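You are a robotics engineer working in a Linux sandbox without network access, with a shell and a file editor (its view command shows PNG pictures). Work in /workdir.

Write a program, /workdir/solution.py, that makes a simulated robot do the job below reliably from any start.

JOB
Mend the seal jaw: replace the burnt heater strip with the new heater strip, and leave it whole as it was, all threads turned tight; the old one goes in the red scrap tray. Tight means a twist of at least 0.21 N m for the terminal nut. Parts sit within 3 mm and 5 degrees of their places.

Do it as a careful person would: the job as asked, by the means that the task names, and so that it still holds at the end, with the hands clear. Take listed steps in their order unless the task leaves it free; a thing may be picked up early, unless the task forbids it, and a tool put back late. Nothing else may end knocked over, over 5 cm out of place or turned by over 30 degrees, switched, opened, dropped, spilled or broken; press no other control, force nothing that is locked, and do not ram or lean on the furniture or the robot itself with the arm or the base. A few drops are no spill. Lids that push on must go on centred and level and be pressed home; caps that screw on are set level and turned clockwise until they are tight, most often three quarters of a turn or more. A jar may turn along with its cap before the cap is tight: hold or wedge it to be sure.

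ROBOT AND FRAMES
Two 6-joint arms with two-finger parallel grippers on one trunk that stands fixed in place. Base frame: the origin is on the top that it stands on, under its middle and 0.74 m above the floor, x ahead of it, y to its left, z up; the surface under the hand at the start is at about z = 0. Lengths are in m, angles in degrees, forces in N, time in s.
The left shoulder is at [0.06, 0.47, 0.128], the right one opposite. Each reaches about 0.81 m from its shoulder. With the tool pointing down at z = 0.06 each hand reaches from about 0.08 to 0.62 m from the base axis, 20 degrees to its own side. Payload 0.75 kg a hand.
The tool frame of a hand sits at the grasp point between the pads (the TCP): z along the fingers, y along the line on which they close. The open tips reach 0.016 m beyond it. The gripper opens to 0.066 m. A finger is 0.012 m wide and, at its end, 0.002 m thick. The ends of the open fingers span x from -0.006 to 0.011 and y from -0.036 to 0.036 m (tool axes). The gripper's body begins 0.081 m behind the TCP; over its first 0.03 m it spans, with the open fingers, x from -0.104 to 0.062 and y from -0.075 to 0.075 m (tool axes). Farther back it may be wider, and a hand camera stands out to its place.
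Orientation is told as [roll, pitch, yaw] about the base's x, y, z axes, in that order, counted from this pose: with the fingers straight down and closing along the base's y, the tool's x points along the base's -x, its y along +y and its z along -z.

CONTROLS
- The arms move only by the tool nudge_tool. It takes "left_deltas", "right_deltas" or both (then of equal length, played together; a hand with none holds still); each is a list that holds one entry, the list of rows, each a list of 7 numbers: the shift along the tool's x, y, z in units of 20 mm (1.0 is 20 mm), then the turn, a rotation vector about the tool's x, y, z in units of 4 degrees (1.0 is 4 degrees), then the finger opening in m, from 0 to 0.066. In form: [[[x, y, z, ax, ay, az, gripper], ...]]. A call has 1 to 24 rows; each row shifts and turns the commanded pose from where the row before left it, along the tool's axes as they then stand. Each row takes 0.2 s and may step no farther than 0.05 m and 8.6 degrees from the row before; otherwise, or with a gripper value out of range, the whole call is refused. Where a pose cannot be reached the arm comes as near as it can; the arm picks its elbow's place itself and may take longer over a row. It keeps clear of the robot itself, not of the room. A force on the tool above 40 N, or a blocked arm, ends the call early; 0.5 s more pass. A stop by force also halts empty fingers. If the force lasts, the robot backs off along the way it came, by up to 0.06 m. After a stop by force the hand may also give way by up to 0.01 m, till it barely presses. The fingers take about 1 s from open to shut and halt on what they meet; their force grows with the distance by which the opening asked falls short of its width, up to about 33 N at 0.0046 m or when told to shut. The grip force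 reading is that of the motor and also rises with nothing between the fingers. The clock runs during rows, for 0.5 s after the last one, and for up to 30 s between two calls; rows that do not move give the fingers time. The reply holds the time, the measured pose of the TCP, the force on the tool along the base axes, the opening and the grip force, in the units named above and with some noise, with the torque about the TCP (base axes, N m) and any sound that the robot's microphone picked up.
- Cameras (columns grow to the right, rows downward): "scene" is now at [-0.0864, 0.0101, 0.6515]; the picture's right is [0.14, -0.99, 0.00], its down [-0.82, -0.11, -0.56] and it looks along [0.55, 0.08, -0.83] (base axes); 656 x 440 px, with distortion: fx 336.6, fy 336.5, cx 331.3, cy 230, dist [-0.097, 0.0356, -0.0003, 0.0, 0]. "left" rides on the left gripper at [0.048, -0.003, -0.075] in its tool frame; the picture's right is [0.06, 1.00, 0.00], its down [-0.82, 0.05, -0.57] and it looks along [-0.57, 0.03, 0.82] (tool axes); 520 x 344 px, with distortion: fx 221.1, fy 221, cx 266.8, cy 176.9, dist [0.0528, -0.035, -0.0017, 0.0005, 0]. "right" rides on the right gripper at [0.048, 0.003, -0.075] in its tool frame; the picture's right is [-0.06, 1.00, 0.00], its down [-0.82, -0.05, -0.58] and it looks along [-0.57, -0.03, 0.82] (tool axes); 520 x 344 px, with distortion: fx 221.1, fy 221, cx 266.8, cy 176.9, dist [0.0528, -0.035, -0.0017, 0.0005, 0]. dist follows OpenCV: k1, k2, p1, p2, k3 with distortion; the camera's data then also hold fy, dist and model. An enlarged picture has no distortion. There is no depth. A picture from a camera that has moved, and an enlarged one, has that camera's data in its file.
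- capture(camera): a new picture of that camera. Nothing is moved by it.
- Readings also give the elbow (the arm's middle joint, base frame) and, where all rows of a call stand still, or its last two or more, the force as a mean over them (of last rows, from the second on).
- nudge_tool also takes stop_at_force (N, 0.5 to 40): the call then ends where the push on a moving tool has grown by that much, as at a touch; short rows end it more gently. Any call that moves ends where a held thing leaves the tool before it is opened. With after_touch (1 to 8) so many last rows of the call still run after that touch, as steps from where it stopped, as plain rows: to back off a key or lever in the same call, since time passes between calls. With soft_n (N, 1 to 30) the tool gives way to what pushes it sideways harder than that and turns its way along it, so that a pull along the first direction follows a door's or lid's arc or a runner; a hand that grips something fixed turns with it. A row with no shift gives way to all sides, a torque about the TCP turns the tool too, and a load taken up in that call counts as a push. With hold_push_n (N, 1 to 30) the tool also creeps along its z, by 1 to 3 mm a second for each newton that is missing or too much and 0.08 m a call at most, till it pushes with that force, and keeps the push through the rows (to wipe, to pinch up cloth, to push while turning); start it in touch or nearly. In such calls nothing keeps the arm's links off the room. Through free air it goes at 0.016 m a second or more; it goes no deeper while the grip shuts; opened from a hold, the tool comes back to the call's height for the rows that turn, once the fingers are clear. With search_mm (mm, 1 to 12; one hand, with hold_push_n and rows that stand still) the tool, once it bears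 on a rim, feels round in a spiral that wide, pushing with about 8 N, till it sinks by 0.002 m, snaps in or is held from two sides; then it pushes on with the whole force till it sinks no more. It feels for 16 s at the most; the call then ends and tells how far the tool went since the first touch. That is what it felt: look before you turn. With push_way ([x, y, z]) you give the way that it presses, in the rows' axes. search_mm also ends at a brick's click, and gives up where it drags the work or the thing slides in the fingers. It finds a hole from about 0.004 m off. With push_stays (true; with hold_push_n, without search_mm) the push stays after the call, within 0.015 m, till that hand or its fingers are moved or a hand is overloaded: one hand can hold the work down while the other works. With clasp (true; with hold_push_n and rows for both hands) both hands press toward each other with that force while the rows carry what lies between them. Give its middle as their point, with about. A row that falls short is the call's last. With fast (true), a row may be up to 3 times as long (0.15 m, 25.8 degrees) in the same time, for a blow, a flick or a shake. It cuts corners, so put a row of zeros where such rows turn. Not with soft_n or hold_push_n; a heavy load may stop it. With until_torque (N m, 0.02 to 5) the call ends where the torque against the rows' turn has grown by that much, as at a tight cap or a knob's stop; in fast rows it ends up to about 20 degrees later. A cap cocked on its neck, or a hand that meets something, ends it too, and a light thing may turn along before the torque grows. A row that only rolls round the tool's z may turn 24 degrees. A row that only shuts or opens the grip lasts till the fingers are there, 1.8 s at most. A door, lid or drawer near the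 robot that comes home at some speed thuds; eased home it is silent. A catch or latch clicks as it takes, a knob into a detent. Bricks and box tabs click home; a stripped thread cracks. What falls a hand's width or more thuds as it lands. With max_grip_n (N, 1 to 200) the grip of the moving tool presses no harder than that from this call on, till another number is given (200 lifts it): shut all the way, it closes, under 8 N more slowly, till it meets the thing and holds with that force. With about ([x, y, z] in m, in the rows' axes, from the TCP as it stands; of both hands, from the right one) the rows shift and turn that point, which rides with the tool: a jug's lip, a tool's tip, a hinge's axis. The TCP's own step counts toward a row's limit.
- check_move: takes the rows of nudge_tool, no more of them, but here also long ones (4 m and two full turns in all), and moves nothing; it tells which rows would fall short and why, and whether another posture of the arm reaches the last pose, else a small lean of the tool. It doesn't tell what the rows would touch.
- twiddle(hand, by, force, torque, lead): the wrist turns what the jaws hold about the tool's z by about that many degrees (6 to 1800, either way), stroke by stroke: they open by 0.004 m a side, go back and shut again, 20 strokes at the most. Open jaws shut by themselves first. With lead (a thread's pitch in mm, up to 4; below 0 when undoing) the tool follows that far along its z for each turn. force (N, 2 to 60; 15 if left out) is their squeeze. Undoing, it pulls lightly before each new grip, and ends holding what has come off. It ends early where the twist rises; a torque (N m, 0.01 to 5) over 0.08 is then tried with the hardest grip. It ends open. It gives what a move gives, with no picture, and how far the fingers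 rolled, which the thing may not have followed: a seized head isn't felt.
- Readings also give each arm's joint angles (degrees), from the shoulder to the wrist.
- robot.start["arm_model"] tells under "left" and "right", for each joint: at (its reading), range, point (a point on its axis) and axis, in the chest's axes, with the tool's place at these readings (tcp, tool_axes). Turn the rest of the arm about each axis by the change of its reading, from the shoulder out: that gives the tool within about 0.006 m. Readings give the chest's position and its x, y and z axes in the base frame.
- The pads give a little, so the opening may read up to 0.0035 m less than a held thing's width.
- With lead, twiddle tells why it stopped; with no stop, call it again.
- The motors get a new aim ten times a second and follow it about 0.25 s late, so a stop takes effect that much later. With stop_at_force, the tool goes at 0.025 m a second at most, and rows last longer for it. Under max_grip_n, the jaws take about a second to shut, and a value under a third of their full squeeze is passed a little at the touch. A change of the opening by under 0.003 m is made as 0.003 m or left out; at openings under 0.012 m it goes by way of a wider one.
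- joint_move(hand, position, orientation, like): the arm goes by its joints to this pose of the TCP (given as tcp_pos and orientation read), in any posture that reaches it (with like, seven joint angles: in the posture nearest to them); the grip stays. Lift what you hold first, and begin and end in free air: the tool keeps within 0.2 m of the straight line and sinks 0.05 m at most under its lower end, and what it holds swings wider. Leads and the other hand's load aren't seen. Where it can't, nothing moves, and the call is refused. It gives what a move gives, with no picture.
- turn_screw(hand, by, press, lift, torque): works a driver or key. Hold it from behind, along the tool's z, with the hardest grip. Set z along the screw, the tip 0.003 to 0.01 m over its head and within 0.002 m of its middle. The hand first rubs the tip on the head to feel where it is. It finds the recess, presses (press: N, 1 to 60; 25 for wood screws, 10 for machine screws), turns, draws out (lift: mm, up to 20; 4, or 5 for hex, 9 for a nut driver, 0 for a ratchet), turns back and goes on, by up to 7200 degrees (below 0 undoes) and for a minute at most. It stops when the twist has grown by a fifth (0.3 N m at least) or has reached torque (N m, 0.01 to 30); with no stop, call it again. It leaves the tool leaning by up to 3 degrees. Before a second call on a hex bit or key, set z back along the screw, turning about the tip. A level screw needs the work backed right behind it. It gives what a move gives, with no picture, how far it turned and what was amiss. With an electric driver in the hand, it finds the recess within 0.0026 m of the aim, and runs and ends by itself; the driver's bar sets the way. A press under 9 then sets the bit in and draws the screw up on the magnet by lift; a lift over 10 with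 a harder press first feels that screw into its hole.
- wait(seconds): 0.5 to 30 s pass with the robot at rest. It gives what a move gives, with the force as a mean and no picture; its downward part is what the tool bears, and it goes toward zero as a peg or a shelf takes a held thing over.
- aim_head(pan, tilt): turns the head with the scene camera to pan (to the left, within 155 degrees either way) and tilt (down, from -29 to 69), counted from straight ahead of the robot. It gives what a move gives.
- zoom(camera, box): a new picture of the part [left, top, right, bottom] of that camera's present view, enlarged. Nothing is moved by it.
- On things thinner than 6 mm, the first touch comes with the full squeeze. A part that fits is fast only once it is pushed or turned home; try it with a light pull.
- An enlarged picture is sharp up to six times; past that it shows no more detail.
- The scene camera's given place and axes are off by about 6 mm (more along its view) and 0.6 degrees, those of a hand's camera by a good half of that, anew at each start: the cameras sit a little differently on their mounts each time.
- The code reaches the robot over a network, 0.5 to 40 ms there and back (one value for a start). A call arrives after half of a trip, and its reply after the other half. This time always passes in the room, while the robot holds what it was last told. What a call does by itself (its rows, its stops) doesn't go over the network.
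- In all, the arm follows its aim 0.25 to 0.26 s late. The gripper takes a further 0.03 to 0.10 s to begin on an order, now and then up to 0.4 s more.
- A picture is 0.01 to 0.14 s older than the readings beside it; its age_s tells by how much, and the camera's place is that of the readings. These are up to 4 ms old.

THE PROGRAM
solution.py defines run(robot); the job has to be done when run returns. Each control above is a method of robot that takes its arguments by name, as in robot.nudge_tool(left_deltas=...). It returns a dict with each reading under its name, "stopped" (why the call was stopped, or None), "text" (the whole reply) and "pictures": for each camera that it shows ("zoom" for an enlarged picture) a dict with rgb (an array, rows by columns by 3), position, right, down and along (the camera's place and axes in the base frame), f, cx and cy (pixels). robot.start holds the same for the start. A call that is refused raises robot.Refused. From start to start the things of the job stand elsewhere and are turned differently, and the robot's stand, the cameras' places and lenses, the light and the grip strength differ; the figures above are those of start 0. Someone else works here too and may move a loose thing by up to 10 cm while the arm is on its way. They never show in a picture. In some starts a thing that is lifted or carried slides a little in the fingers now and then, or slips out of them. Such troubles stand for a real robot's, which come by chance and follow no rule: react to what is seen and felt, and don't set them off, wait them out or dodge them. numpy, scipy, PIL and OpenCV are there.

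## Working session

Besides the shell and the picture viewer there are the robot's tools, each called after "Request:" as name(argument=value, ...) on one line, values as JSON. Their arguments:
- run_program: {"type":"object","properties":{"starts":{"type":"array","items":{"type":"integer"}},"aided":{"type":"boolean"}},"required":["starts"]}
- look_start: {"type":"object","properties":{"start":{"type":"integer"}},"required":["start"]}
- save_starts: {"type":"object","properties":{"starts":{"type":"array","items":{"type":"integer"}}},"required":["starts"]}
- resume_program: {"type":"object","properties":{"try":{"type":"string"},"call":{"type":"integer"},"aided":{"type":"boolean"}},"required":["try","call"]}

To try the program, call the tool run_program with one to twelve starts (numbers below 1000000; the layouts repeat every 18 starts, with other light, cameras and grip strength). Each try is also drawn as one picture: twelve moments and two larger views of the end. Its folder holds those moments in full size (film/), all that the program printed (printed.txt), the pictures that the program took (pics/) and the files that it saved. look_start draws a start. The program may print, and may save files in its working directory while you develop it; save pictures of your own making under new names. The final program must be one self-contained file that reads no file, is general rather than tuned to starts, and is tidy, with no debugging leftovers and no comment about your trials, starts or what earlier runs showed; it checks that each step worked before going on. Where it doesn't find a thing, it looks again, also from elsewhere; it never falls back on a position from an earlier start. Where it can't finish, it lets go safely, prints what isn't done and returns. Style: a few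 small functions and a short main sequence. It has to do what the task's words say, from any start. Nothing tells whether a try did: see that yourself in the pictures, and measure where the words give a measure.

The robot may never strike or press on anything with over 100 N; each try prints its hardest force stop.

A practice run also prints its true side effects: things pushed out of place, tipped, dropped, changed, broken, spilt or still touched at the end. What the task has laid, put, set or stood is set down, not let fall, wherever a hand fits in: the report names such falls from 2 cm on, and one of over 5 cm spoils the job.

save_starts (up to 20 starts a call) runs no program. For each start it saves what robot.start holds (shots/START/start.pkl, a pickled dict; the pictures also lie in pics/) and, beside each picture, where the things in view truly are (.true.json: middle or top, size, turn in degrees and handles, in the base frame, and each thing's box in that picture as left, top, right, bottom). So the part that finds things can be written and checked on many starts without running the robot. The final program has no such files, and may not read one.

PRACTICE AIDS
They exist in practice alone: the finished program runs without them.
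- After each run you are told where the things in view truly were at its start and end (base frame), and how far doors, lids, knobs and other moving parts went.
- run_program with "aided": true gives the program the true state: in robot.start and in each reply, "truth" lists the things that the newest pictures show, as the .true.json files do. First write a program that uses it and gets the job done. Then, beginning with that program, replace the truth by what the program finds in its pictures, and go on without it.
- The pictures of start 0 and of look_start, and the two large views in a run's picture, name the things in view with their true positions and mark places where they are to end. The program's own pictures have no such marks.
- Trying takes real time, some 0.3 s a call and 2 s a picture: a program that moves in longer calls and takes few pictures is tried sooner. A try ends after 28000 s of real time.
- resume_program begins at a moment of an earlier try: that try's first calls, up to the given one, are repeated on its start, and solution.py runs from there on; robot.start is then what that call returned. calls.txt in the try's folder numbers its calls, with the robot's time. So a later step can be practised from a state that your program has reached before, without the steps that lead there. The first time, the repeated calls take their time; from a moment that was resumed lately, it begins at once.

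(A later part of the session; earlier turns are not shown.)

```bash
cd /workdir; cat dev/job.py
```

```text
# ---------------------------------------------------------------- the things on the bench

STUD, TIP, CARRY = 100, 74, 88
PITCH, TURNS, STROKE, TIGHT = 1.0, 6, 165, 0.36
TABLE, YAWS = ground(350, 550, 0, 5) + (300, 0, 0), range(-90, 90, 5)


class Thing:
    """A thing with its believed place, None while that is unknown; a part also has a seat and a way to be held."""

    def __init__(self, name, shape, width=0, hold=0, seat=(0, 0, 0), seated=True):
        self.name, self.shape, self.width, self.hold, self.seat = name, shape, width, hold, pose(seat)
        self.round, self.seated, self.place = seat[1] != 0, seated, None
        self.rim = 10 if shape is COVER else TIP - seat[2]
        self.half, _, self.height = edge_points(shape).max(0)
        self.undone, self.fast, self.fallen, self.searches, self.last_held = 0, False, False, 0, None

    @property
    def tipped(self):
        return self.place is not None and self.place[2, 2] < 0.68

    @property
    def taken(self):
        return self.last_held is not None

    def span(self, grip):
        """What comes between the fingers: a pinched edge, a rail or wall, a strip's terminal, or the whole width."""
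        if abs(grip[2, 1]) > 0.7:
            return 8 * (self.width > 14)
        return 11 if abs(grip[0, 3]) > 10 and not self.round else 22 if abs(grip[1, 3]) > 85 else self.width

    def footing(self):
        """The level pose on the table under its middle, with x pointing the way in which its top faces."""
        T = pose(carry(self.place, (0, 0, self.height / 2)) * (1, 1, 0), (0, 0, yaw_of(self.place)))
        return T @ pose(turn=(0, 0, 180 * (T[:3, 0] @ self.place[:3, 2] < 0)))

    def turn(self, by):
        self.undone, self.place = self.undone + by, raised(self.place, by * PITCH / 360)


class Bench:
    def __init__(self, robot):
        self.robot, self.arms = robot, [Arm(robot, side) for side in ("left", "right")]
        self.jaw, self.tray = Thing("jaw", BASE), Thing("scrap tray", TRAY, seated=False)
        self.burnt = Thing("burnt strip", BURNT, 14, 16, (0, 0, 36))
        self.new = Thing("new strip", STRIP, 14, 16, (0, 0, 36), seated=False)
        self.stack = [Thing("cover", COVER, 19.4, 28, (0, 0, 36)), Thing("frame", FRAME, 44, 17, (0, 0, 46))]
        for name, shape, width, z in (("bush", BUSH, 17.6, 54), ("nut", NUT, 29.7, 66)):
            self.stack += [Thing(f"{end} {name}", shape, width, 18, (0, y, z)) for end, y in (("right", -STUD), ("left", STUD))]
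        self.things = [self.jaw, self.tray, self.burnt, self.new] + self.stack
        self.clutter, self.head = np.zeros(TABLE.shape[:2], np.uint8), pose()

    def shapes(self, *but):
        for arm in self.arms:
            if arm.load and not arm.load.seated:
                arm.load.place = arm.tool @ arm.held
        return [(t.shape, t.place) for t in self.things if t.place is not None and t not in but]

    def seat(self, part):
        return raised(self.jaw.place @ part.seat, part.undone * PITCH / 360)

    def on_jaw(self, place):
        return place is None or (abs((inv(self.jaw.place) @ place)[:3, 3]) < (32, 130, TIP + 3)).all()

    def lost_over_jaw(self, part):
        return part.place is None and part.taken and self.on_jaw(raised(part.last_held, -40))


# ---------------------------------------------------------------- choosing grips and places

def hand_pose(at, yaw):
    return pose(at, (0, 0, yaw)) @ DOWN


def grips(arm, part):
    """Hand poses in the part's frame that close across its middle, the most upright first."""
    leans = [(0, b) for b in range(8 if part.round else 1)] + [(a, 0) for a in (4, 8, 12, 16, 20, -6, -12)]
    leans += [(0, 8.5), (0, 10)] if part.round else [(20, 1.5), (20, 3), (20, 5)]
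    return [pose((0, 0, part.hold - 16 + np.hypot(a, b) / 12), (-a * arm.sign, b, 0)) @ hand_pose((0, 0, 16), -90 * arm.sign)
            for a, b in leans]


def facing(arm, part, place):
    """The same place of a symmetric part, counted so that the hand's camera is on the arm's own side."""
    yaw = yaw_of(place)
    wanted = 0 if part.round else (yaw - 30 * arm.sign + 90) % 180 - 90 + 30 * arm.sign
    return place @ pose(turn=(0, 0, wanted - yaw))


def wrists(arm, part, grip, place):
    """Where the wrist is while the part lies at that place, and while it is carried over it."""
    low = carry(facing(arm, part, place) @ grip, WRIST)
    return np.array([low, low + (0, 0, CARRY - place[2, 3])])


def choose_grip(bench, part, *places):
    """The arm and the most upright grip that serve all these places, with a margin if possible; or None.

    Round parts go on their studs only in a hand that hardly leans.
    """
    ways = []
    for arm in bench.arms:
        for k, grip in enumerate(grips(arm, part)):
            room = min(arm.room(wrists(arm, part, grip, T)).min() for T in places)
            if room > 0 and (grip[2, 2] < -0.98 or not part.round):
                ways.append((k - min(room, 6 if part.round else 8) / 3 - (room + arm.sign * part.seat[1, 3]) / 1000, arm, grip))
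    return min(ways, key=lambda way: way[0])[1:] if ways else None


def way_to(bench, part, place):
    way = choose_grip(bench, part, place)
    if not way:
        raise Trouble(f"the {part.name} or its goal is out of reach")
    return way


def clearance(bench, part, arm, grip):
    """How far other things stay from the hand and its open fingers at a part on the table."""
    x, y, z = carry(inv(facing(arm, part, part.place) @ grip), points_of(bench.shapes(part))).T
    up = 16 - z
    tips = np.max([abs(x - 4) - 5 - 0.3 * up, abs(y) - part.span(grip) / 2 - 9.5 - 0.43 * up, -up], axis=0)
    body = np.max([abs(x + 12) - 92, abs(y) - 75, 95 - up], axis=0)
    return np.inf if bench.on_jaw(part.place) else min(tips.min(), body.min())


def odd_grip(bench, part):
    """An arm and a grip, turned or off the middle if need be, for a part that lies far off or close to others."""
    changes = [(2 * abs(step) + 8 * abs(rail), pose(turn=(0, 0, 15 * step)) if part.round else pose((16.5 * rail, 15 * step, 0)))
               for step, rail in product(range(-4, 5), (0, -1, 1) if part.shape is FRAME else (0,))]
    changes += [(9, pose((0, y, 3))) for y in (-STUD, STUD) if part.shape in (STRIP, BURNT)]
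    ways = []
    for arm, (cost, change) in product(bench.arms, changes):
        for k, grip in enumerate(change @ grips(arm, part)):
            room = min(arm.room(wrists(arm, part, grip, part.place)).min(), 8)
            clear = min(clearance(bench, part, arm, grip), 4) if room > 0 else -np.inf
            if clear > -6:
                ways.append((k + cost - room / 3 - 4 * clear, arm, grip))
    return min(ways, key=lambda way: way[0])[1:] if ways else None


def stamp(image, shape, place, origin=TABLE[0, 0], margin=0):
    """Marks a thing's footprint on a map of the table."""
    cells = (carry(place, edge_points(shape)) - origin)[:, 1::-1] / 5
    footprint = cv2.convexHull(cells.round().astype(np.int32))
    cv2.polylines(image, [footprint], True, 1, 1 + 2 * margin // 5)
    return cv2.fillConvexPoly(image, footprint, 1)


def kernel(shape, place):
    return stamp(np.zeros((101, 101), np.uint8), shape, place, (-250, -250, 0))


def cramped(tall, arm, hand):
    """Where on the table a hand that leans far, as this one may, would meet something tall or strain its wrist."""
    if hand[2, 2] < -0.9:
        return np.zeros(tall.shape, bool)
    bend = arm.bend(TABLE[:, :, None] + carry(hand, WRIST) + [(0, 0, 0), (0, 0, 110)], hand[:3, 2])
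    return (abs(bend - 70) > 46).any(-1) | (cv2.dilate(tall, kernel(HAND, hand)) > 0)


def free_spot(bench, part, *ways):
    """A free place on the table, near the part's seat, that these arms reach well; long parts get first choice."""
    taken, spots = bench.clutter | (abs(TABLE - (345, 0, 0)) > (300, 545, 1)).any(-1), []
    before = (FRAME, COVER) if part.round else (FRAME,) if part.shape is COVER else ()
    for thing in bench.things:
        if thing is bench.jaw or thing is not part and not bench.on_jaw(thing.place):
            stamp(taken, thing.shape, thing.place, margin=0 if thing.width else 10)
        elif thing.shape in before and not thing.taken:
            stamp(taken, thing.shape, free_spot(bench, thing, way_to(bench, thing, thing.place)))
    apart = 5 * cv2.distanceTransform(1 - taken, cv2.DIST_L2, 5)
    wish, tall = carry(bench.jaw.place, (0, 2 * part.seat[1, 3], 0)), stamp(bench.clutter.copy(), BASE, bench.jaw.place)
    for yaw in (0,) if part.round else (0, -30, 30, -60, 60, 90):
        turn = pose(turn=(0, 0, yaw))
        free, room = cv2.erode(apart, kernel(part.shape, turn)), np.inf
        for arm, grip in ways:
            room = np.minimum(room, arm.room(TABLE[:, :, None] + wrists(arm, part, grip, turn)).min(-1))
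            room = np.minimum(room, arm.room(TABLE + (0, 0, 230)) - 30) if part.tipped else room
            room[cramped(tall, arm, facing(arm, part, turn) @ grip)] = 0
        cost = norm(TABLE - wish, axis=-1) + abs(yaw) - 5 * np.minimum(room, 100) - 30 * np.minimum(free, 30 + 30 * part.tipped)
        cost[(free < 12) | (room < 8)] = np.inf
        spots.append((cost.min(), pose(TABLE.reshape(-1, 3)[cost.argmin()]) @ turn))
    cost, spot = min(spots, key=lambda pair: pair[0])
    if np.isinf(cost):
        raise Trouble(f"there is no room to lay down the {part.name}")
    return spot


# ---------------------------------------------------------------- getting about

def safe_height(arm):
    """The height of the grasp point at which the fingers and what they hold pass over the jaw."""
    if not arm.load:
        return CARRY + 28
    return CARRY + arm.tool[2, 3] - carry(arm.tool @ arm.held, edge_points(arm.load.shape))[:, 2].min()


def travel(arm, goal):
    """Up to a safe height, over, and down to the goal; the hand goes sideways near the robot, not far ahead."""
    top = max(safe_height(arm), min(arm.tool[2, 3], goal[2, 3]))
    first, last = (raised(T, max(top - T[2, 3], 0)) for T in (arm.tool, goal))
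    far, ahead = max(first, last, key=lambda T: T[0, 3]), abs(gap(first, last)[0])
    corners = [shifted(far, (-k * ahead, 0, 0)) for k in (0.8, 0.4) if abs(gap(first, last)[:2]).min() > 60]
    corners = [T for T in corners if arm.room(carry(T, WRIST)) > 10]
    arm.move(*[first][:int(top > arm.tool[2, 3] + 3)], *corners[:1], *[last][:int(top > goal[2, 3] + 3)], goal)


def withdraw(arm):
    aside = hand_pose((250, 360 * arm.sign, 250), 0)
    if norm(gap(arm.tool, aside)) > 40:
        travel(arm, aside)


def hover(bench, arm, goal, opening):
    """Brings one open hand to the goal, with the other one out of its way."""
    withdraw(bench.arms[arm is bench.arms[0]])
    arm.grip = opening
    travel(arm, goal)


# ---------------------------------------------------------------- looking over the table

def table_view(bench, arm=None):
    """A picture of the head's camera or of that arm's, with all but the free table blanked out."""
    camera = arm.side if arm else "scene"
    view = View(bench.robot.capture(camera=camera)["pictures"][camera])
    view.told = arm.tool @ arm.mount if arm else view.told @ bench.head
    view.camera, view.fingers = camera, [(fingers(arm.opening), arm.tool)] if arm else []
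    points, free = carry(inv(view.told), TABLE[bench.clutter == 0]), np.zeros(view.rgb.shape[:2], np.uint8)
    free[tuple(view.pixels(points[view.shows(points)]).astype(int).T[::-1])] = 1
    view.tones[cv2.dilate(free, np.ones((7, 7))) == 0] = np.nan
    return view


def overview(bench, pan):
    for arm in bench.arms:
        withdraw(arm)
    bench.robot.aim_head(pan=pan, tilt=58)
    return table_view(bench)


def confirm(bench, view, sought, others, guess, depth, sides=()):
    """Fits things near a guessed place to the picture, enlarged; returns the share found and their place.

    Where they fit badly, the tipped things in sides are tried as well.
    """
    placed = [(shape, guess @ T) for shape, T in sought]
    points = points_of(placed)
    if view.shows(points).mean() < 0.7 or len(outline(view, placed, others)[0]) < 0.5 * len(outline(view, placed, [])[0]):
        return 0, None
    at = view.pixels(points)
    margin = 22 + 0.25 * np.ptp(at, axis=0).max()
    frame = np.clip([at.min(0) - margin, at.max(0) + margin], 0, view.rgb.shape[1::-1]).astype(int).ravel().tolist()
    close = View(bench.robot.zoom(camera=view.camera, box=frame)["pictures"]["zoom"])
    ray = np.r_[unit(inv(guess)[:3, 3]), 0, 0, 0]
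    doubt = spread(5, 5, 0.3, 0.5, 0.5, 2.5) + depth ** 2 * np.outer(ray, ray)
    x, share, left = fit([close], placed, others, guess, doubt)
    DEBUG(None, "scene", [close], [placed, others], guess, x, share, left)
    best = share, flat(view.told @ guess @ pose(x[:3], x[3:]))
    for shape, side in sides if share < SURE else ():
        x, found, _ = fit([close], [(shape, guess @ side)], others, guess, doubt + spread(0, 0, 0, 0, 0, len(sides)))
        if found - 0.05 > best[0]:
            best = found - 0.05, flat(view.told @ guess @ pose(x[:3], x[3:])) @ side
    return best


def hunt(bench, view, sought, others, yaws, depth, hints=(), sides=(), twins=()):
    """How clearly, and where on the table, the picture shows the sought things; twins are places of look-alikes."""
    best = 0, None
    for guess in [*hints, *scan(view, sought, others, inv(view.told) @ pose((280, 0, 0)), 480, yaws)[:6]]:
        share, place = confirm(bench, view, sought, others, guess, depth, sides)
        if share > best[0] and all(norm(gap(place, twin)[:2]) > 12 for twin in twins):
            best = share, place
        if best[0] > SURE:
            break
    return best


def find_jaw(bench):
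    """Finds the jaw, and from its apparent size how far off the head's camera is along its view."""
    parts = [t for t in bench.things if t.seated]
    for pan in (0, 30, -30):
        view = overview(bench, pan)
        share, place = hunt(bench, view, [(t.shape, t.seat) for t in parts], [], YAWS, 15)
        if share > SEEN:
            back = -place[2, 3] / view.told[2, 2]
            bench.head, bench.jaw.place = pose((0, 0, back)), shifted(place, back * view.told[:3, 2])
            note("jaw", back, bench.jaw.place[:3, 3], yaw_of(place))
            for part in parts:
                part.place = bench.seat(part)
            return
    raise Trouble("the jaw is not to be seen")


def in_tray(bench, view, thing, sought):
    """Poses in the scrap tray at which a thing that has been carried may have fallen, in the camera's axes."""
    bed = inv(view.told) @ raised(bench.tray.place, 4)
    if thing.round:
        return scan(view, sought, [], bed, 125, (0,))[:4]
    return [bed @ pose((x, 0, 0)) for x in (0, -15, 15, -30, 30)]


def spot(bench, view, thing):
    """Looks for a loose thing where it was, then everywhere; tells whether it was found.

    A fallen part has to be seen beyond doubt at the first search.
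    """
    eye, sought = inv(view.told), [(BUSH_FROM_AFAR if thing.shape is BUSH else thing.shape, pose())]
< truncated lines 308-690 >
... - play)
        x = x * (1, 1, play, play, play, 1)
        ways.append((share, pivot @ pose(x[:3], x[3:]) @ inv(pivot) @ T))
    note("rolls", np.array([w[0] for w in ways]))
    return max(ways, key=lambda way: way[0])


def shows_wire(arm, view, place):
    """Whether the new strip at that place shows its heating wire, which runs along the middle of its top."""
    points = carry(inv(arm.tool @ arm.mount) @ place, ground(5, 80, 3.7, 5))
    left, middle, right = top_view(view, points, [(fingers(arm.opening), inv(arm.mount))])
    contrast = np.minimum(norm(middle - left, axis=-1), norm(middle - right, axis=-1))
    note("wire", np.nanmedian(contrast))
    return not np.nanmedian(contrast) < 0.08


def examine(bench, arm, part):
    """Looks how a fallen part lies, rolled over or propped on something; tells whether it was seen."""
    views, others = arm.pictures(*marks(part, part.footing())), bench.shapes(part)
    rolls = (90, -90) if part.round else range(-150, 151, 30) if part.shape is COVER else range(-90, 91, 30)
    rolls = [(0, 0)] + [(180, 0)] * (part.shape is COVER) + [(roll, 1 - 0.9 * part.round) for roll in rolls]
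    share, place = best_roll(arm, views, part, others, rolls)
    if part.shape is STRIP and place[2, 2] > 0.68 and not shows_wire(arm, views[0], place):
        share, place = best_roll(arm, views, part, others, [(180, 0), (180, 1)])
    note("examined", part.name, place[:3, 3], turn_of(inv(flat(place)) @ place), truth(part.name.split()[-1]))
    part.place = place if share > SEEN - 0.08 else part.place
    return share > SEEN - 0.08


def topple(bench, arm, yaw, part):
    """Tips a round part that lies on its side over onto its underside, wiping up its top with a finger's pad."""
    if not see_loose(bench, arm, part, 3):
        return
    middle, size, face = part.footing(), 2 * part.half, part.height / 2
    path = [(face + 5, size + 10), (face + 5, 0.3 * size), (face, 0.4 * size), (face - 0.4 * size, 0.9 * size), (-size / 2, size)]
    arm.grip = size + 16
    path = [hand_pose(carry(middle, (x - arm.grip / 2, 0, z + 16)), yaw) for x, z in path]
    arm.move(*path[:2])
    arm.settle(path[1])
    arm.move(*path[2:], raised(path[-1], 40), step=3, free=False)
    note("toppled", truth(part.name.split()[-1]))
    part.place = None


def pinches(bench, arm, part):
    """Grips at an upper edge of a tipped part: their cost, the hand's pose and how it ends up once the pads shut.

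    Upside down, the cover is pinched by a wall of its channel, and the strip across two corners of its band.
    """
    place, flipped = facing(arm, part, part.place), part.shape is STRIP and part.place[2, 2] < -0.7
    x, z, deep = (13.2, 4.9, 3.5) if part.shape is COVER else (0, 1.9, 5.5) if flipped else (part.half - 9, 4, 3.5)
    for side, lean in product((-1, 1), range(-40, 41, 10)):
        edge = pose((side * x, 0, z))
        hand = flat(place @ edge) @ pose(turn=(0, lean, 0)) @ hand_pose((0, 0, 16 - deep), -90 * arm.sign)
        grip = inv(place) @ hand
        askew = np.degrees(np.arctan2(grip[2, 2], -side * grip[0, 2]))
        by_wall = part.shape is COVER and askew > 46
        askew, grip = askew - 90 * by_wall - 60 * flipped, raised(grip, -3 * by_wall)
        shut = edge @ pose(turn=(0, -side * askew, 0)) @ inv(edge) @ grip
        cell = tuple(((hand[:2, 3] - TABLE[0, 0, :2]) / 5).clip(0, np.subtract(TABLE.shape[:2], 1)).astype(int))
        if abs(askew) < 46 and arm.room(wrists(arm, part, grip, place)).min() > 0:
            clear = min(clearance(bench, part, arm, grip), 4)
            if clear > -6 and not cramped(bench.clutter, arm, shifted(hand, hand[:3, 3] * (-1, -1, 0)))[cell]:
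                yield abs(askew) + abs(lean) / 2 + 80 * by_wall - 8 * clear, arm, grip, shut


def pluck(bench, part):
    """Pinches a tipped part by an edge and lays it on a free spot."""
    ways = [way for arm in bench.arms for way in pinches(bench, arm, part)]
    if not ways:
        rake(bench, part)
        raise Trouble(f"the {part.name} lay out of the fingers' reach")
    _, arm, grip, shut = min(ways, key=lambda way: way[0])
    part.place, on_jaw = facing(arm, part, part.place), bench.on_jaw(part.place)
    hover(bench, arm, part.place @ grip @ pose((0, 0, -35)), 36 if on_jaw else 23)
    if not on_jaw:
        see_loose(bench, arm, part, 3)
    arm.move(part.place @ grip, step=12)
    note("pinch", arm.side, turn_of(inv(flat(arm.tool @ DOWN)) @ arm.tool @ DOWN), gap(part.place @ grip, arm.tool))
    arm.load, arm.held, part.searches = part, inv(shut), 0
    arm.send([0], max_grip_n=200)
    note("pluck", arm.opening, truth(part.name.split()[-1]))
    lay_down(bench, arm)


def set_upright(bench, part):
    """Sees how a fallen part lies and, if it is tipped, puts it on its underside."""
    over, part.fallen = not bench.on_jaw(part.place) and hover_over(bench, part), False
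    if over and not examine(bench, over[0], part):
        if part.searches > 2:
            stamp(bench.clutter, part.shape, part.place, margin=10)
        part.place = None
        raise Trouble(f"the {part.name} is not where it seemed to be")
    if part.tipped and not part.round:
        pluck(bench, part)
    elif part.tipped:
        topple(bench, *over, part) if over else rake(bench, part)
        raise Trouble(f"the {part.name} lay on its side")


def bring_near(bench, part, target):
    """The arm and grip that take the part to the target; where there are none, it is first laid elsewhere."""
    for _ in range(4):
        if part.tipped or part.fallen:
            set_upright(bench, part)
    if part.tipped or part.fallen:
        raise Trouble(f"the {part.name} does not stay on its underside")
    way = choose_grip(bench, part, part.place, target)
    if way and clearance(bench, part, *way) > 2:
        return way
    first, way = odd_grip(bench, part), way_to(bench, part, target)
    if not first:
        rake(bench, part)
        raise Trouble(f"the {part.name} lay out of the fingers' reach")
    note("hand over", part.name, first[0].side, first[1][:3, 3], turn_of(first[1] @ DOWN), clearance(bench, part, *first))
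    place = free_spot(bench, part, first, way)
    take(bench, first[0], part, first[1])
    lay_down(bench, first[0], place)
    return way


def fetch(bench, part, target):
    """Takes the part with an arm that can bring it to the target; returns that arm."""
    found = part.place is not None or recover(bench, part)
    part.searches += 1
    if not found:
        raise Trouble(f"the {part.name} is lost")
    arm, grip = bring_near(bench, part, target)
    note("fetch", part.name, arm.side, turn_of(grip @ DOWN))
    take(bench, arm, part, grip)
    return arm


def release(arm, place):
    """Opens the fingers and rises clear of the part; a hand that leans far first draws back, and so tips it over."""
    part, arm.load = arm.load, None
    part.place, span, back = place, part.span(inv(arm.held)), -arm.tool[:3, 2] * (1, 1, 0)
    if norm(back) > 0.5 and place is not None:
        arm.grip = span + (6 if span == 14 else 16)
        arm.move(*[shifted(arm.tool, k * back - (0, 0, 5)) for k in (10, 70)], step=4, free=False)
    else:
        arm.send([span + 16])
    arm.move(raised(arm.tool, 36))


def resting(part, grip):
    """How a held part is set down on a level spot: flat or, if it is pinched on edge, leaning toward upright."""
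    roll = np.degrees(np.arctan2(abs(grip[0, 2]), -grip[2, 2]))
    return lying(part.shape, -np.sign(grip[0, 3]) * (roll - 40)) if roll > 45 else pose()


def lay_down(bench, arm, place=None):
    """Sets the held part down at a place, or else on a free spot; one that is set on edge has yet to be examined."""
    part, rest = arm.load, resting(arm.load, inv(arm.held))
    place = facing(arm, part, free_spot(bench, part, (arm, rest @ inv(arm.held))) if place is None else place)
    travel(arm, raised(place @ rest @ inv(arm.held), 25))
    see_held(bench, arm)
    miss, on_edge = arm.move(raised(place @ rest @ inv(arm.held), -1.5), step=8, free=False, push=1.5), rest[2, 2] < 1
    note("down", part.name, place[:3, 3], yaw_of(place), miss, arm.opening, arm.reply[arm.side + "_ft_force"], on_edge and truth(part.name.split()[-1]))
    if miss[2] < -6.5 - 5 * on_edge:
        stamp(bench.clutter, part.shape, place)
        raise Trouble(f"something lies where the {part.name} was to go")
    release(arm, shifted(place, arm.tool[:3, 2] * (-20, -20, 0) * on_edge))
    note("let go", on_edge and (part.place[:3, 3], truth(part.name.split()[-1])))
    part.fallen = on_edge
    if not on_edge and not see_loose(bench, arm, part, 2):
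        part.place = None
        raise Trouble(f"the {part.name} is not seen where it was laid")


def feel_down(arm, goal):
    """Lowers the held part to a hand pose; where it rests on a rim, pushes, then lets the robot feel for the hole."""
    if arm.move(raised(goal, -1.5), step=3, free=False)[2] < -3:
        note("   straight", gap(goal, arm.tool))
        arm.move(goal, free=False, push=3)
    note("   feel", gap(goal, arm.tool))
    if arm.tool[2, 3] - goal[2, 3] > 1.5 and arm.load.shape is not COVER:
        if arm.send([arm.sent], hold_push_n=6, search_mm=5):
            arm.regain()
        note("   search", gap(goal, arm.tool))
    return arm.tool[2, 3] - goal[2, 3] < 1.5


def line_up(bench, arm):
    """Brings the held part over its seat and looks at both; returns the seat as the hand faces it."""
    part = arm.load
    seat = facing(arm, part, bench.seat(part))
    arm.error, arm.doubt = arm.lessons.get(part.seat[1, 3], (arm.error, arm.doubt))
    travel(arm, raised(seat @ inv(arm.held), CARRY - seat[2, 3]))
    if part.shape is NUT and arm.sign > 0:
        arm.send(rolled(arm.sent, STROKE))
        seat = seat @ pose(turn=(0, 0, STROKE))
    if not see_held(bench, arm):
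        raise Trouble(f"the {part.name} is not seen in the fingers")
    if part.shape is COVER:
        arm.move(raised(seat @ inv(arm.held), part.rim + 8))
    if not see_jaw(bench, arm, part) and part.seat[1, 3] not in arm.lessons:
        raise Trouble("the jaw is not seen")
    note("held", arm.held[:3, 3], turn_of(arm.held @ DOWN))
    return seat


def lower(bench, arm, seat):
    """Lowers the held part past the rim and then home; tells whether it went there and stayed level."""
    part, goal = arm.load, seat @ inv(arm.held)
    arm.settle(raised(goal, part.rim + 4), 0.6)
    note("above", gap(raised(goal, part.rim + 4), arm.tool))
    for height in (part.rim - 5, 1):
        if not feel_down(arm, raised(goal, height)):
            return False
        if not part.round and see_held(bench, arm) and np.ptp(ends(arm)) > 6:
            note("   hung", ends(arm))
            return False
    return True


def fit_on(bench, arm):
    """Puts the held part on its seat and checks it there."""
    part, seat = arm.load, line_up(bench, arm)
    if part.shape is NUT:
        screw_on(arm, part, seat @ inv(arm.held))
        return release(arm, part.place)
    for again in (True, True, False):
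        if lower(bench, arm, seat):
            break
        lift(bench, arm)
        if not again:
            bench.stack[0].fast &= part.shape is not FRAME
            raise Trouble(f"the {part.name} does not go down on its seat")
        seat = line_up(bench, arm)
    release(arm, seat)
    part.seated = part.shape is not COVER
    if not see_on_jaw(bench, arm, part):
        part.seated, part.place = False, None
        raise Trouble(f"the {part.name} is not seen on its seat")
    note("seated", gap(seat, part.place))
    part.seated, part.fast = True, (abs(gap(seat, part.place)[:2]) < (0.9, 1.2)).all()


# ---------------------------------------------------------------- the steps of the job

def prepare(bench):
    for arm in bench.arms:
        arm.regain()
        withdraw(arm)
        for lower in (0, 60, 50):
            arm.move(raised(arm.tool, -lower))
            if arm.calibrate():
                break


def lay_ready(bench, part):
    if part.place is not None:
        bring_near(bench, part, bench.seat(part))


def take_off(bench, part):
    lay_down(bench, fetch(bench, part, bench.seat(part)))


def scrap(bench, part):
    bed = raised(bench.tray.place, 4)
    if part.place is None or (abs(carry(inv(bed) @ part.place, edge_points(part.shape))).max(0) > (51, 136, 14)).any():
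        arm = fetch(bench, part, bed)
        travel(arm, raised(facing(arm, part, bed) @ inv(arm.held), 70))
        if not see_loose(bench, arm, bench.tray, 7):
            raise Trouble("the scrap tray is not where it was")
        lay_down(bench, arm, raised(bench.tray.place, 4))


def look_over(bench):
    survey(bench)
    scrap(bench, bench.burnt)


def put_on(bench, part):
    if part.shape is FRAME and not bench.stack[0].fast and not bench.on_jaw(part.place):
        put_on(bench, bench.stack[0])
    for _ in range(3):
        if not part.fast:
            fit_on(bench, fetch(bench, part, bench.seat(part)))
    if part.shape is NUT and not part.fast:
        raise Trouble(f"the {part.name} binds before it is down")


def put_away(bench, arm):
    """Lays the held part on a free spot; if that fails, lowers it until it rests and lets go."""
    for _ in range(3):
        with suppress(Trouble):
            lift(bench, arm)
            lay_down(bench, arm)
        if not arm.load:
            return
    sink(arm, 150)
    release(arm, None)


def clear_hands(bench):
    """Lays down whatever is held, and takes the open hands out of the way."""
    for arm in bench.arms:
        if arm.load and arm.load.seated:
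            release(arm, arm.load.place)
        elif arm.load:
            put_away(bench, arm)
        if arm.grip < 1:
            arm.send([min(arm.opening + 16, 66)])
        withdraw(arm)


def persist(bench, step, *part):
    """Does a step; after a mishap it clears the hands, looks round and tries again."""
    for attempt in range(8):
        try:
            if attempt:
                clear_hands(bench)
                survey(bench)
            step(bench, *part)
            checkpoint(bench, step.__name__ + " " + "".join(p.name for p in part))
            return True
        except (Trouble, bench.robot.Refused) as trouble:
            note("TROUBLE", SPY.calls, trouble)
            print(f"Mishap: {trouble}.")
    return False


def steps(bench):
    """What is to be done, in order: words, step and the part it concerns."""
    return [("check the hands' cameras", prepare), ("find the things", survey),
            ("bring the new strip within reach", lay_ready, bench.new),
            *[(f"take off the {bench.stack[k].name}", take_off, bench.stack[k]) for k in (5, 3, 4, 2, 1, 0)],
            ("put the burnt strip in the scrap tray", scrap, bench.burnt),
            *[(f"put on the {part.name}", put_on, part) for part in [bench.new] + bench.stack],
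            ("check that the burnt strip is still in the tray", look_over)]
```

```bash
cd /workdir; cat dev/arm.py; cat dev/t69.py; cat final.py; cat build.sh
```

```text
# ---------------------------------------------------------------- an arm with its camera

DOWN = pose(turn=(0, 180, 0))
JOINTS, WRIST = [0, 1, 3, 4, 5, 6], (0, 0, -200)
DOUBT = spread(0.8, 0.7, 0.7, 2, 2, 3, 0.5, 0.5, 9, 9, 3, 1.2, 1.2, 0.6)


def rolled(T, by):
    """Hand poses from T on that turn the last joint, counterclockwise as seen from above, and pause."""
    n = int(abs(by) / 23.9) + 1
    return [T @ pose(turn=(0, 0, -by * min(k / n, 1))) for k in range(n + 2)]


class Trouble(Exception):
    """A step did not work."""


class Arm:
    """Moves in spite of joint friction, and learns from sightings how far its readings are off."""

    def __init__(self, robot, side):
        self.robot, self.side, self.sign = robot, side, 1 if side == "left" else -1
        model, chest = robot.start["arm_model"][side], np.array(robot.start["chest position"])
        self.rest, self.range = np.array(model["at"])[JOINTS], np.array(model["range"])[JOINTS]
        self.axes = unit(np.array(model["axis"])[JOINTS])
        self.points = (np.array(model["point"])[JOINTS] + chest) * 1000
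        self.zero = pose((np.array(model["tcp"]) + chest) * 1000)
        self.zero[:3, :3] = Rotation.from_matrix(np.array(model["tool_axes"]).T).as_matrix()
        self.lag = np.array([[-0.12, -2.0, -0.8, 0.0, -0.1, -0.18], [0.12, -0.4, 0.0, 0.28, 0.25, 0.18]])
        self.error, self.doubt, self.offset, self.lessons = np.zeros(14), DOUBT, np.zeros(3), {}
        self.note(robot.start)
        self.sent, self.grip = self.read, 66.0
        self.load, self.held = None, None
        self.lens = View(robot.start["pictures"][side])
        self.mount = inv(self.read) @ self.lens.told

    def chain(self, q):
        """The tool's pose at these joint angles, its Jacobian, and the weight on shoulder and elbow."""
        T, axes, points = np.eye(4), [], []
        for axis, point, angle in zip(self.axes, self.points, q - self.rest):
            axes.append(T[:3, :3] @ axis)
            points.append(carry(T, point))
            T = T @ pose(point, axis * angle) @ pose(-point)
        T = T @ self.zero
        J = np.c_[np.cross(axes, T[:3, 3] - points) * np.pi / 180, axes].T
        return T, J, J[2, 1:3] / 8

    def true(self, q):
        """The tool's true pose at these readings, and how it depends on the errors.

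        The errors are six joint offsets, two sags, a shift of the arm's foot and one of its tool.
        """
        load = self.chain(q)[2]
        T, J, _ = self.chain(q + self.error[:6] + np.r_[0, self.error[6:8] * load, 0, 0, 0])
        T = pose(self.error[8:11]) @ T @ pose(self.error[11:])
        return T, np.c_[J, J[:, 1:3] * load, np.eye(6, 3), np.eye(6, 3) @ T[:3, :3]]

    def solve(self, goal, q, model):
        """The joint angles near q at which the model gives this pose; None if there are none."""
        for _ in range(25):
            T, J = model(q)[:2]
            step = np.linalg.lstsq(J[:, :6], gap(T, goal), rcond=1e-6)[0]
            q = q + step * min(1, 15 / (abs(step).max() + 1e-9))
            if abs(step).max() < 0.005:
                return q
        return None

    def room(self, wrist):
        """The margin with which the wrist can be at these points: not stretched, folded or swung toward the mast."""
        out = wrist - self.offset - self.points[1]
        swing = out @ (0.975, 0.22 * self.sign, 0)
        return np.min([594 - norm(out, axis=-1), norm(out[..., :2], axis=-1) - 178, swing - 6], axis=0)

    def bend(self, wrist, way):
        """The angle between the forearm, with the wrist at these points, and a hand that points that way."""
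        out = wrist - self.offset - self.points[1]
        slope = np.arcsin(unit(out)[..., 2]) - np.arccos(np.minimum(norm(out, axis=-1) / 606, 1))
        return np.degrees(np.arccos(unit(out * (1, 1, 0)) @ way * np.cos(slope) + way[2] * np.sin(slope)))

    @property
    def tool(self):
        return self.true(self.q)[0]

    def note(self, reply):
        self.reply, self.opening = reply, reply[self.side + "_opening"] * 1000
        turn = Rotation.from_euler("xyz", reply[self.side + "_orientation"], degrees=True)
        self.read = pose(np.array(reply[self.side + "_tcp_pos"]) * 1000, turn.as_rotvec(degrees=True)) @ DOWN
        q = np.array(reply[self.side + "_joint angles"])[JOINTS]
        exact = self.solve(self.read, q, self.chain)
        self.q = q if exact is None else exact

    def send(self, aims, **options):
        """Commands poses and finger openings, one a row; tells whether all rows ran."""
        for k in range(0, len(aims), 24):
            rows = []
            for aim in aims[k:k + 24]:
                aim, self.grip = (self.sent, aim) if np.isscalar(aim) else (aim, self.grip)
                step, self.sent = inv(self.sent) @ aim, aim
                rows.append(np.r_[step[:3, 3] / 20, turn_of(step) / 4, self.grip / 1000].round(7).tolist())
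            self.note(self.robot.nudge_tool(**{self.side + "_deltas": [rows]}, **options))
            stopped = self.reply["stopped"] or "out of reach" in self.reply["text"]
            if stopped:
                DEBUG_STOP(self)
                self.regain()
            if self.load:
                self.load.last_held = self.tool @ self.held
            if self.load and self.grip == 0 and self.opening < 0.7 * self.load.span(inv(self.held)):
                part, self.load = self.load, None
                part.place, part.seated = None, False
                raise Trouble(f"the {part.name} is not in the fingers")
            if stopped:
                return False
        return True

    def aim(self, q, way=0.0):
        """The pose to command so that the joints, moving that way (-1 to 1 each), come to rest at q."""
        lag = self.lag * [1, 0.3 + 0.7 * abs(self.chain(q)[2][0]), 1, 1, 1, 1]
        return self.chain(q + lag.mean(0) + way * (lag[1] - lag[0]) / 2)[0]

    def regain(self):
        """After a move that the robot ended by itself, takes up a known pose, if need be farther from the trunk."""
        for away in (0, 20, 40):
            self.sent = shifted(self.aim(self.q), (away, 0, away))
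            angles = Rotation.from_matrix((self.sent @ DOWN)[:3, :3]).as_euler("xyz", degrees=True)
            try:
                return self.note(self.robot.joint_move(hand=self.side, position=(self.sent[:3, 3] / 1000).tolist(),
                                                       orientation=angles.tolist(), like=self.reply[self.side + "_joint angles"]))
            except self.robot.Refused:
                note("regain refused", away)
                self.sent = self.read

    def line(self, start, goal, step, ease):
        """Poses along a straight line, turning the way that keeps the last joint in its range."""
        shift = goal[:3, 3] - start[:3, 3]
        yaw = np.diff([(yaw_of(T) + 60 * self.sign + 180) % 360 for T in (start, goal)])[0]
        lean = gap(pose(turn=(0, 0, yaw)) @ start, goal)[3:]
        n = int(max(norm(shift) / step, (abs(yaw) + norm(lean)) / 6.5)) + 1
        parts = list(np.arange(1, n) / n) + [1 - 0.3 / n] * ease + [1]
        self.drift(norm(shift) / 100 + abs(yaw) / 90)
        return [shifted(shifted(start, np.r_[shift, 0, 0, yaw] * k), np.r_[0, 0, 0, lean] * k) for k in parts]

    def move(self, *goals, step=30, free=True, push=0):
        """Goes straight through true poses, each joint told to lead by its friction; returns what is missing."""
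        q, aims = self.q, []
        bend = np.r_[0, -0.105 * push * self.chain(q)[2], 0, 0, 0]
        for start, goal in zip((self.tool,) + goals, goals):
            first = q
            for via in self.line(start, goal, step, goal is goals[-1]):
                before, q = q, self.solve(via, q, self.true)
                if q is None:
                    raise Trouble("a place is out of reach")
                way = np.tanh((q - before) / (norm(q - before) + 1e-9) * norm(q - first) / 0.06)
                aims.append(self.aim(q + bend, way))
        if not self.send(aims + aims[-1:] + [self.aim(q + bend)]):
            raise Trouble(f"the {self.side} arm was stopped on its way")
        if free:
            short = 0.25 * np.clip(q - self.q, -0.6, 0.6) * (abs(way) > 0.8)
            self.lag = self.lag + short * np.where([way < 0, way > 0], 1, 0.4)
        return gap(self.tool, goals[-1])

    def drift(self, amount):
        """The errors are less well known after the posture has changed."""
        self.doubt = self.doubt + spread(*[0.2] * 6, *[0] * 5, 0.3, 0.3, 0.1) * amount

    def settle(self, goal, within=0.7):
        for _ in range(4):
            miss = gap(self.tool, goal)
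            if norm(miss[:2]) < within and abs(miss[2]) < 1.5 * within and norm(miss[3:]) < within:
                break
            self.move(goal)

    def picture(self, box=None):
        reply = self.robot.zoom(camera=self.side, box=box) if box else self.robot.capture(camera=self.side)
        return View(next(iter(reply["pictures"].values())))

    def pictures(self, *points):
        """The hand camera's whole view, and enlarged ones round those of the points that it shows."""
        views, size = [self.picture()], np.array(self.lens.rgb.shape[1::-1])
        for point in carry(inv(self.tool @ self.mount), points):
            if self.lens.shows(point, 12):
                half = np.clip(45 * self.lens.f[0] / norm(point), 45, 110) * np.array([1.2, 0.8])
                middle = np.clip(self.lens.pixels(point), half, size - half)
                views.append(self.picture(np.r_[middle - half, middle + half].astype(int).tolist()))
        return views

    def calibrate(self):
        """Finds where the camera sits on the hand from where it sees the fingertips."""
        views = [self.picture(), self.picture([150, 90, 380, 242])]
        hand = inv(self.mount)
        x, share, _ = fit(views, [(fingers(self.opening, "finger"), hand)], [], hand, spread(3, 3, 3, 0.3, 0.3, 0.3))
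        note("calibrate", self.side, x, share)
        if share > 0.7:
            self.mount = inv(hand @ pose(x[:3], x[3:]))
        return share > 0.7

    def match(self, views, sought, others, pivot, doubt):
        """Fits things, given in the base frame, to pictures of the hand's camera."""
        to_camera = inv(self.tool @ self.mount)
        others = others + [(fingers(self.opening), self.tool)]
        seen = [[(shape, to_camera @ T) for shape, T in group] for group in (sought, others)]
        x, share, left = fit(views, *seen, to_camera @ pivot, doubt)
        DEBUG(self, "fit", views, seen, to_camera @ pivot, x, share, left)
        return x, share, left

    def sight(self, views, sought, others, near, loose=np.zeros((6, 6)), least=SEEN):
        """Corrects the arm's errors by a look at things whose own place has the doubt loose.

        Returns the motion that corrects their place, or None if they are not seen there.
        """
        tool, H = self.true(self.q)
        H = np.block([[np.eye(3), np.cross(near - tool[:3, 3], np.eye(3)).T * -np.pi / 180],
                      [np.zeros((3, 3)), np.eye(3)]]) @ -H
        doubt = H @ self.doubt @ H.T + loose + spread(0.2, 0.2, 0.3, 0.3, 0.3, 0.1)
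        x, share, left = self.match(views, sought, others, pose(near), doubt)
        if share < least:
            return None
        gain, own = self.doubt @ H.T @ inv(doubt), loose @ inv(doubt) @ x
        self.error = self.error + gain @ x
        self.doubt = self.doubt - gain @ (doubt - left) @ gain.T
        self.offset = carry(self.tool, WRIST) - carry(self.read, WRIST)
        return pose(near + own[:3], own[3:]) @ pose(-near)

exec(open('/workdir/dev/off.py').read())
import time,collections
def note(*a): pass
def truth(*a): return 0
def DEBUG_STOP(a): pass
st=pickle.load(open('/workdir/shots/1007/start.pkl','rb'))
class R: start=st; Refused=KeyError
worst=collections.defaultdict(float)
def send(self,aims,**o):
    for a in aims:
        if np.isscalar(a): self.grip=a; self.opening=a or self.load.span(inv(self.held)); continue
        q=self.solve(a,self.q,self.chain)
        if q is None or (q<self.range[:,0]).any() or (q>self.range[:,1]).any(): raise Trouble(f'LIMIT {None if q is None else q.round()}')
        worst['jump']=max(worst['jump'],abs(q-self.q).max()); self.q=q; self.sent=a
    return True
Arm.send=send; Arm.aim=lambda self,q,way=0: self.chain(q)[0]
see_loose=see_held=lambda *a: True
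examine=lambda *a: True
rng=np.random.default_rng(1); out=collections.Counter()
def setup():
    b=Bench(R); b.jaw.place=pose((250,rng.choice([-100,-50,0,50,100]),0)); y=b.jaw.place[1,3]
    for t in b.things[2:]: t.place=b.seat(t)
    b.tray.place=pose((360,y+280*(1 if y<=0 else -1),0)); b.new.place=pose((384,y-230*(1 if y<=0 else -1),0))
    b.clutter[:]=stamp(b.clutter,[box((-70,200),190,(0,1),'unknown')],pose((552,y+30,0)))
    for a in b.arms: withdraw(a)
    return b
t0=time.time()
for k in range(70):
    b=setup(); part=[b.stack[0],b.stack[1],b.new,b.stack[2]][k%4]; part.seated=False; part.last_held=pose()
    for t in b.stack:
        if t is not part: t.place=None if 0 else pose((300+45*b.stack.index(t),-700,0)); t.seated=False; t.last_held=pose()
    jaw=k%5==0 and not part.round
    roll=rng.choice([90,-90,126,180] if part.shape is COVER else [90,-90,180] if part.shape is STRIP else [90,-90])
    if jaw: part.place=b.seat(part)@rests(part)[16+k%2]
    else: part.place=pose((rng.uniform(110,430),b.jaw.place[1,3]+rng.uniform(-200,200),0),(0,0,rng.uniform(-30,30)))@lying(part.shape,roll)
    if not jaw and abs(part.place[0,3]-250)<60 and abs(part.place[1,3]-b.jaw.place[1,3])<260: continue
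    was=part.place[:3,3].round(); worst.clear()
    try: set_upright(b,part); r='ok'
    except Trouble as t: r=str(t)
    out[r[:40]]+=1
    if 'LIMIT' in r or 'reach' in r or 'room' in r or worst['jump']>25: print(part.name,jaw,roll,was,r,round(worst['jump']))
print(out,time.time()-t0)
import re,ast
parts=[open(f'/workdir/dev/{f}.py').read().strip('\n') for f in 'geo shapes parts vision arm job main'.split()]
s=open('/workdir/dev/head.py').read()+parts[0]+'\n\n\n'+parts[1]+'\n\n\n'+'\n\n\n'.join(parts[2:])+'\n'
out=[l for l in s.split('\n') if not re.match(r'\s*((note|DEBUG\w*|checkpoint)\(|t0 = arm\.tool|robot = SPY)',l)]
s='\n'.join(out)
s=s.replace('        miss = arm.move(raised(part.place @ grip, -depth)','        arm.move(raised(part.place @ grip, -depth)')
s=s.replace('x, share, left = fit([close]','x, share, _ = fit([close]')
s=re.sub(r'\n{4,}','\n\n\n',s)
ast.parse(s); open('/workdir/solution.py','w').write(s); print(len(out),'lines; longest',max(map(len,out)))
#!/bin/bash
# usage: build.sh main.py  -> dev build with logging
cd /workdir/dev; cat geo.py shapes.py parts.py vision.py arm.py job.py dbg.py devlog.py "$@" > ../solution.py
```

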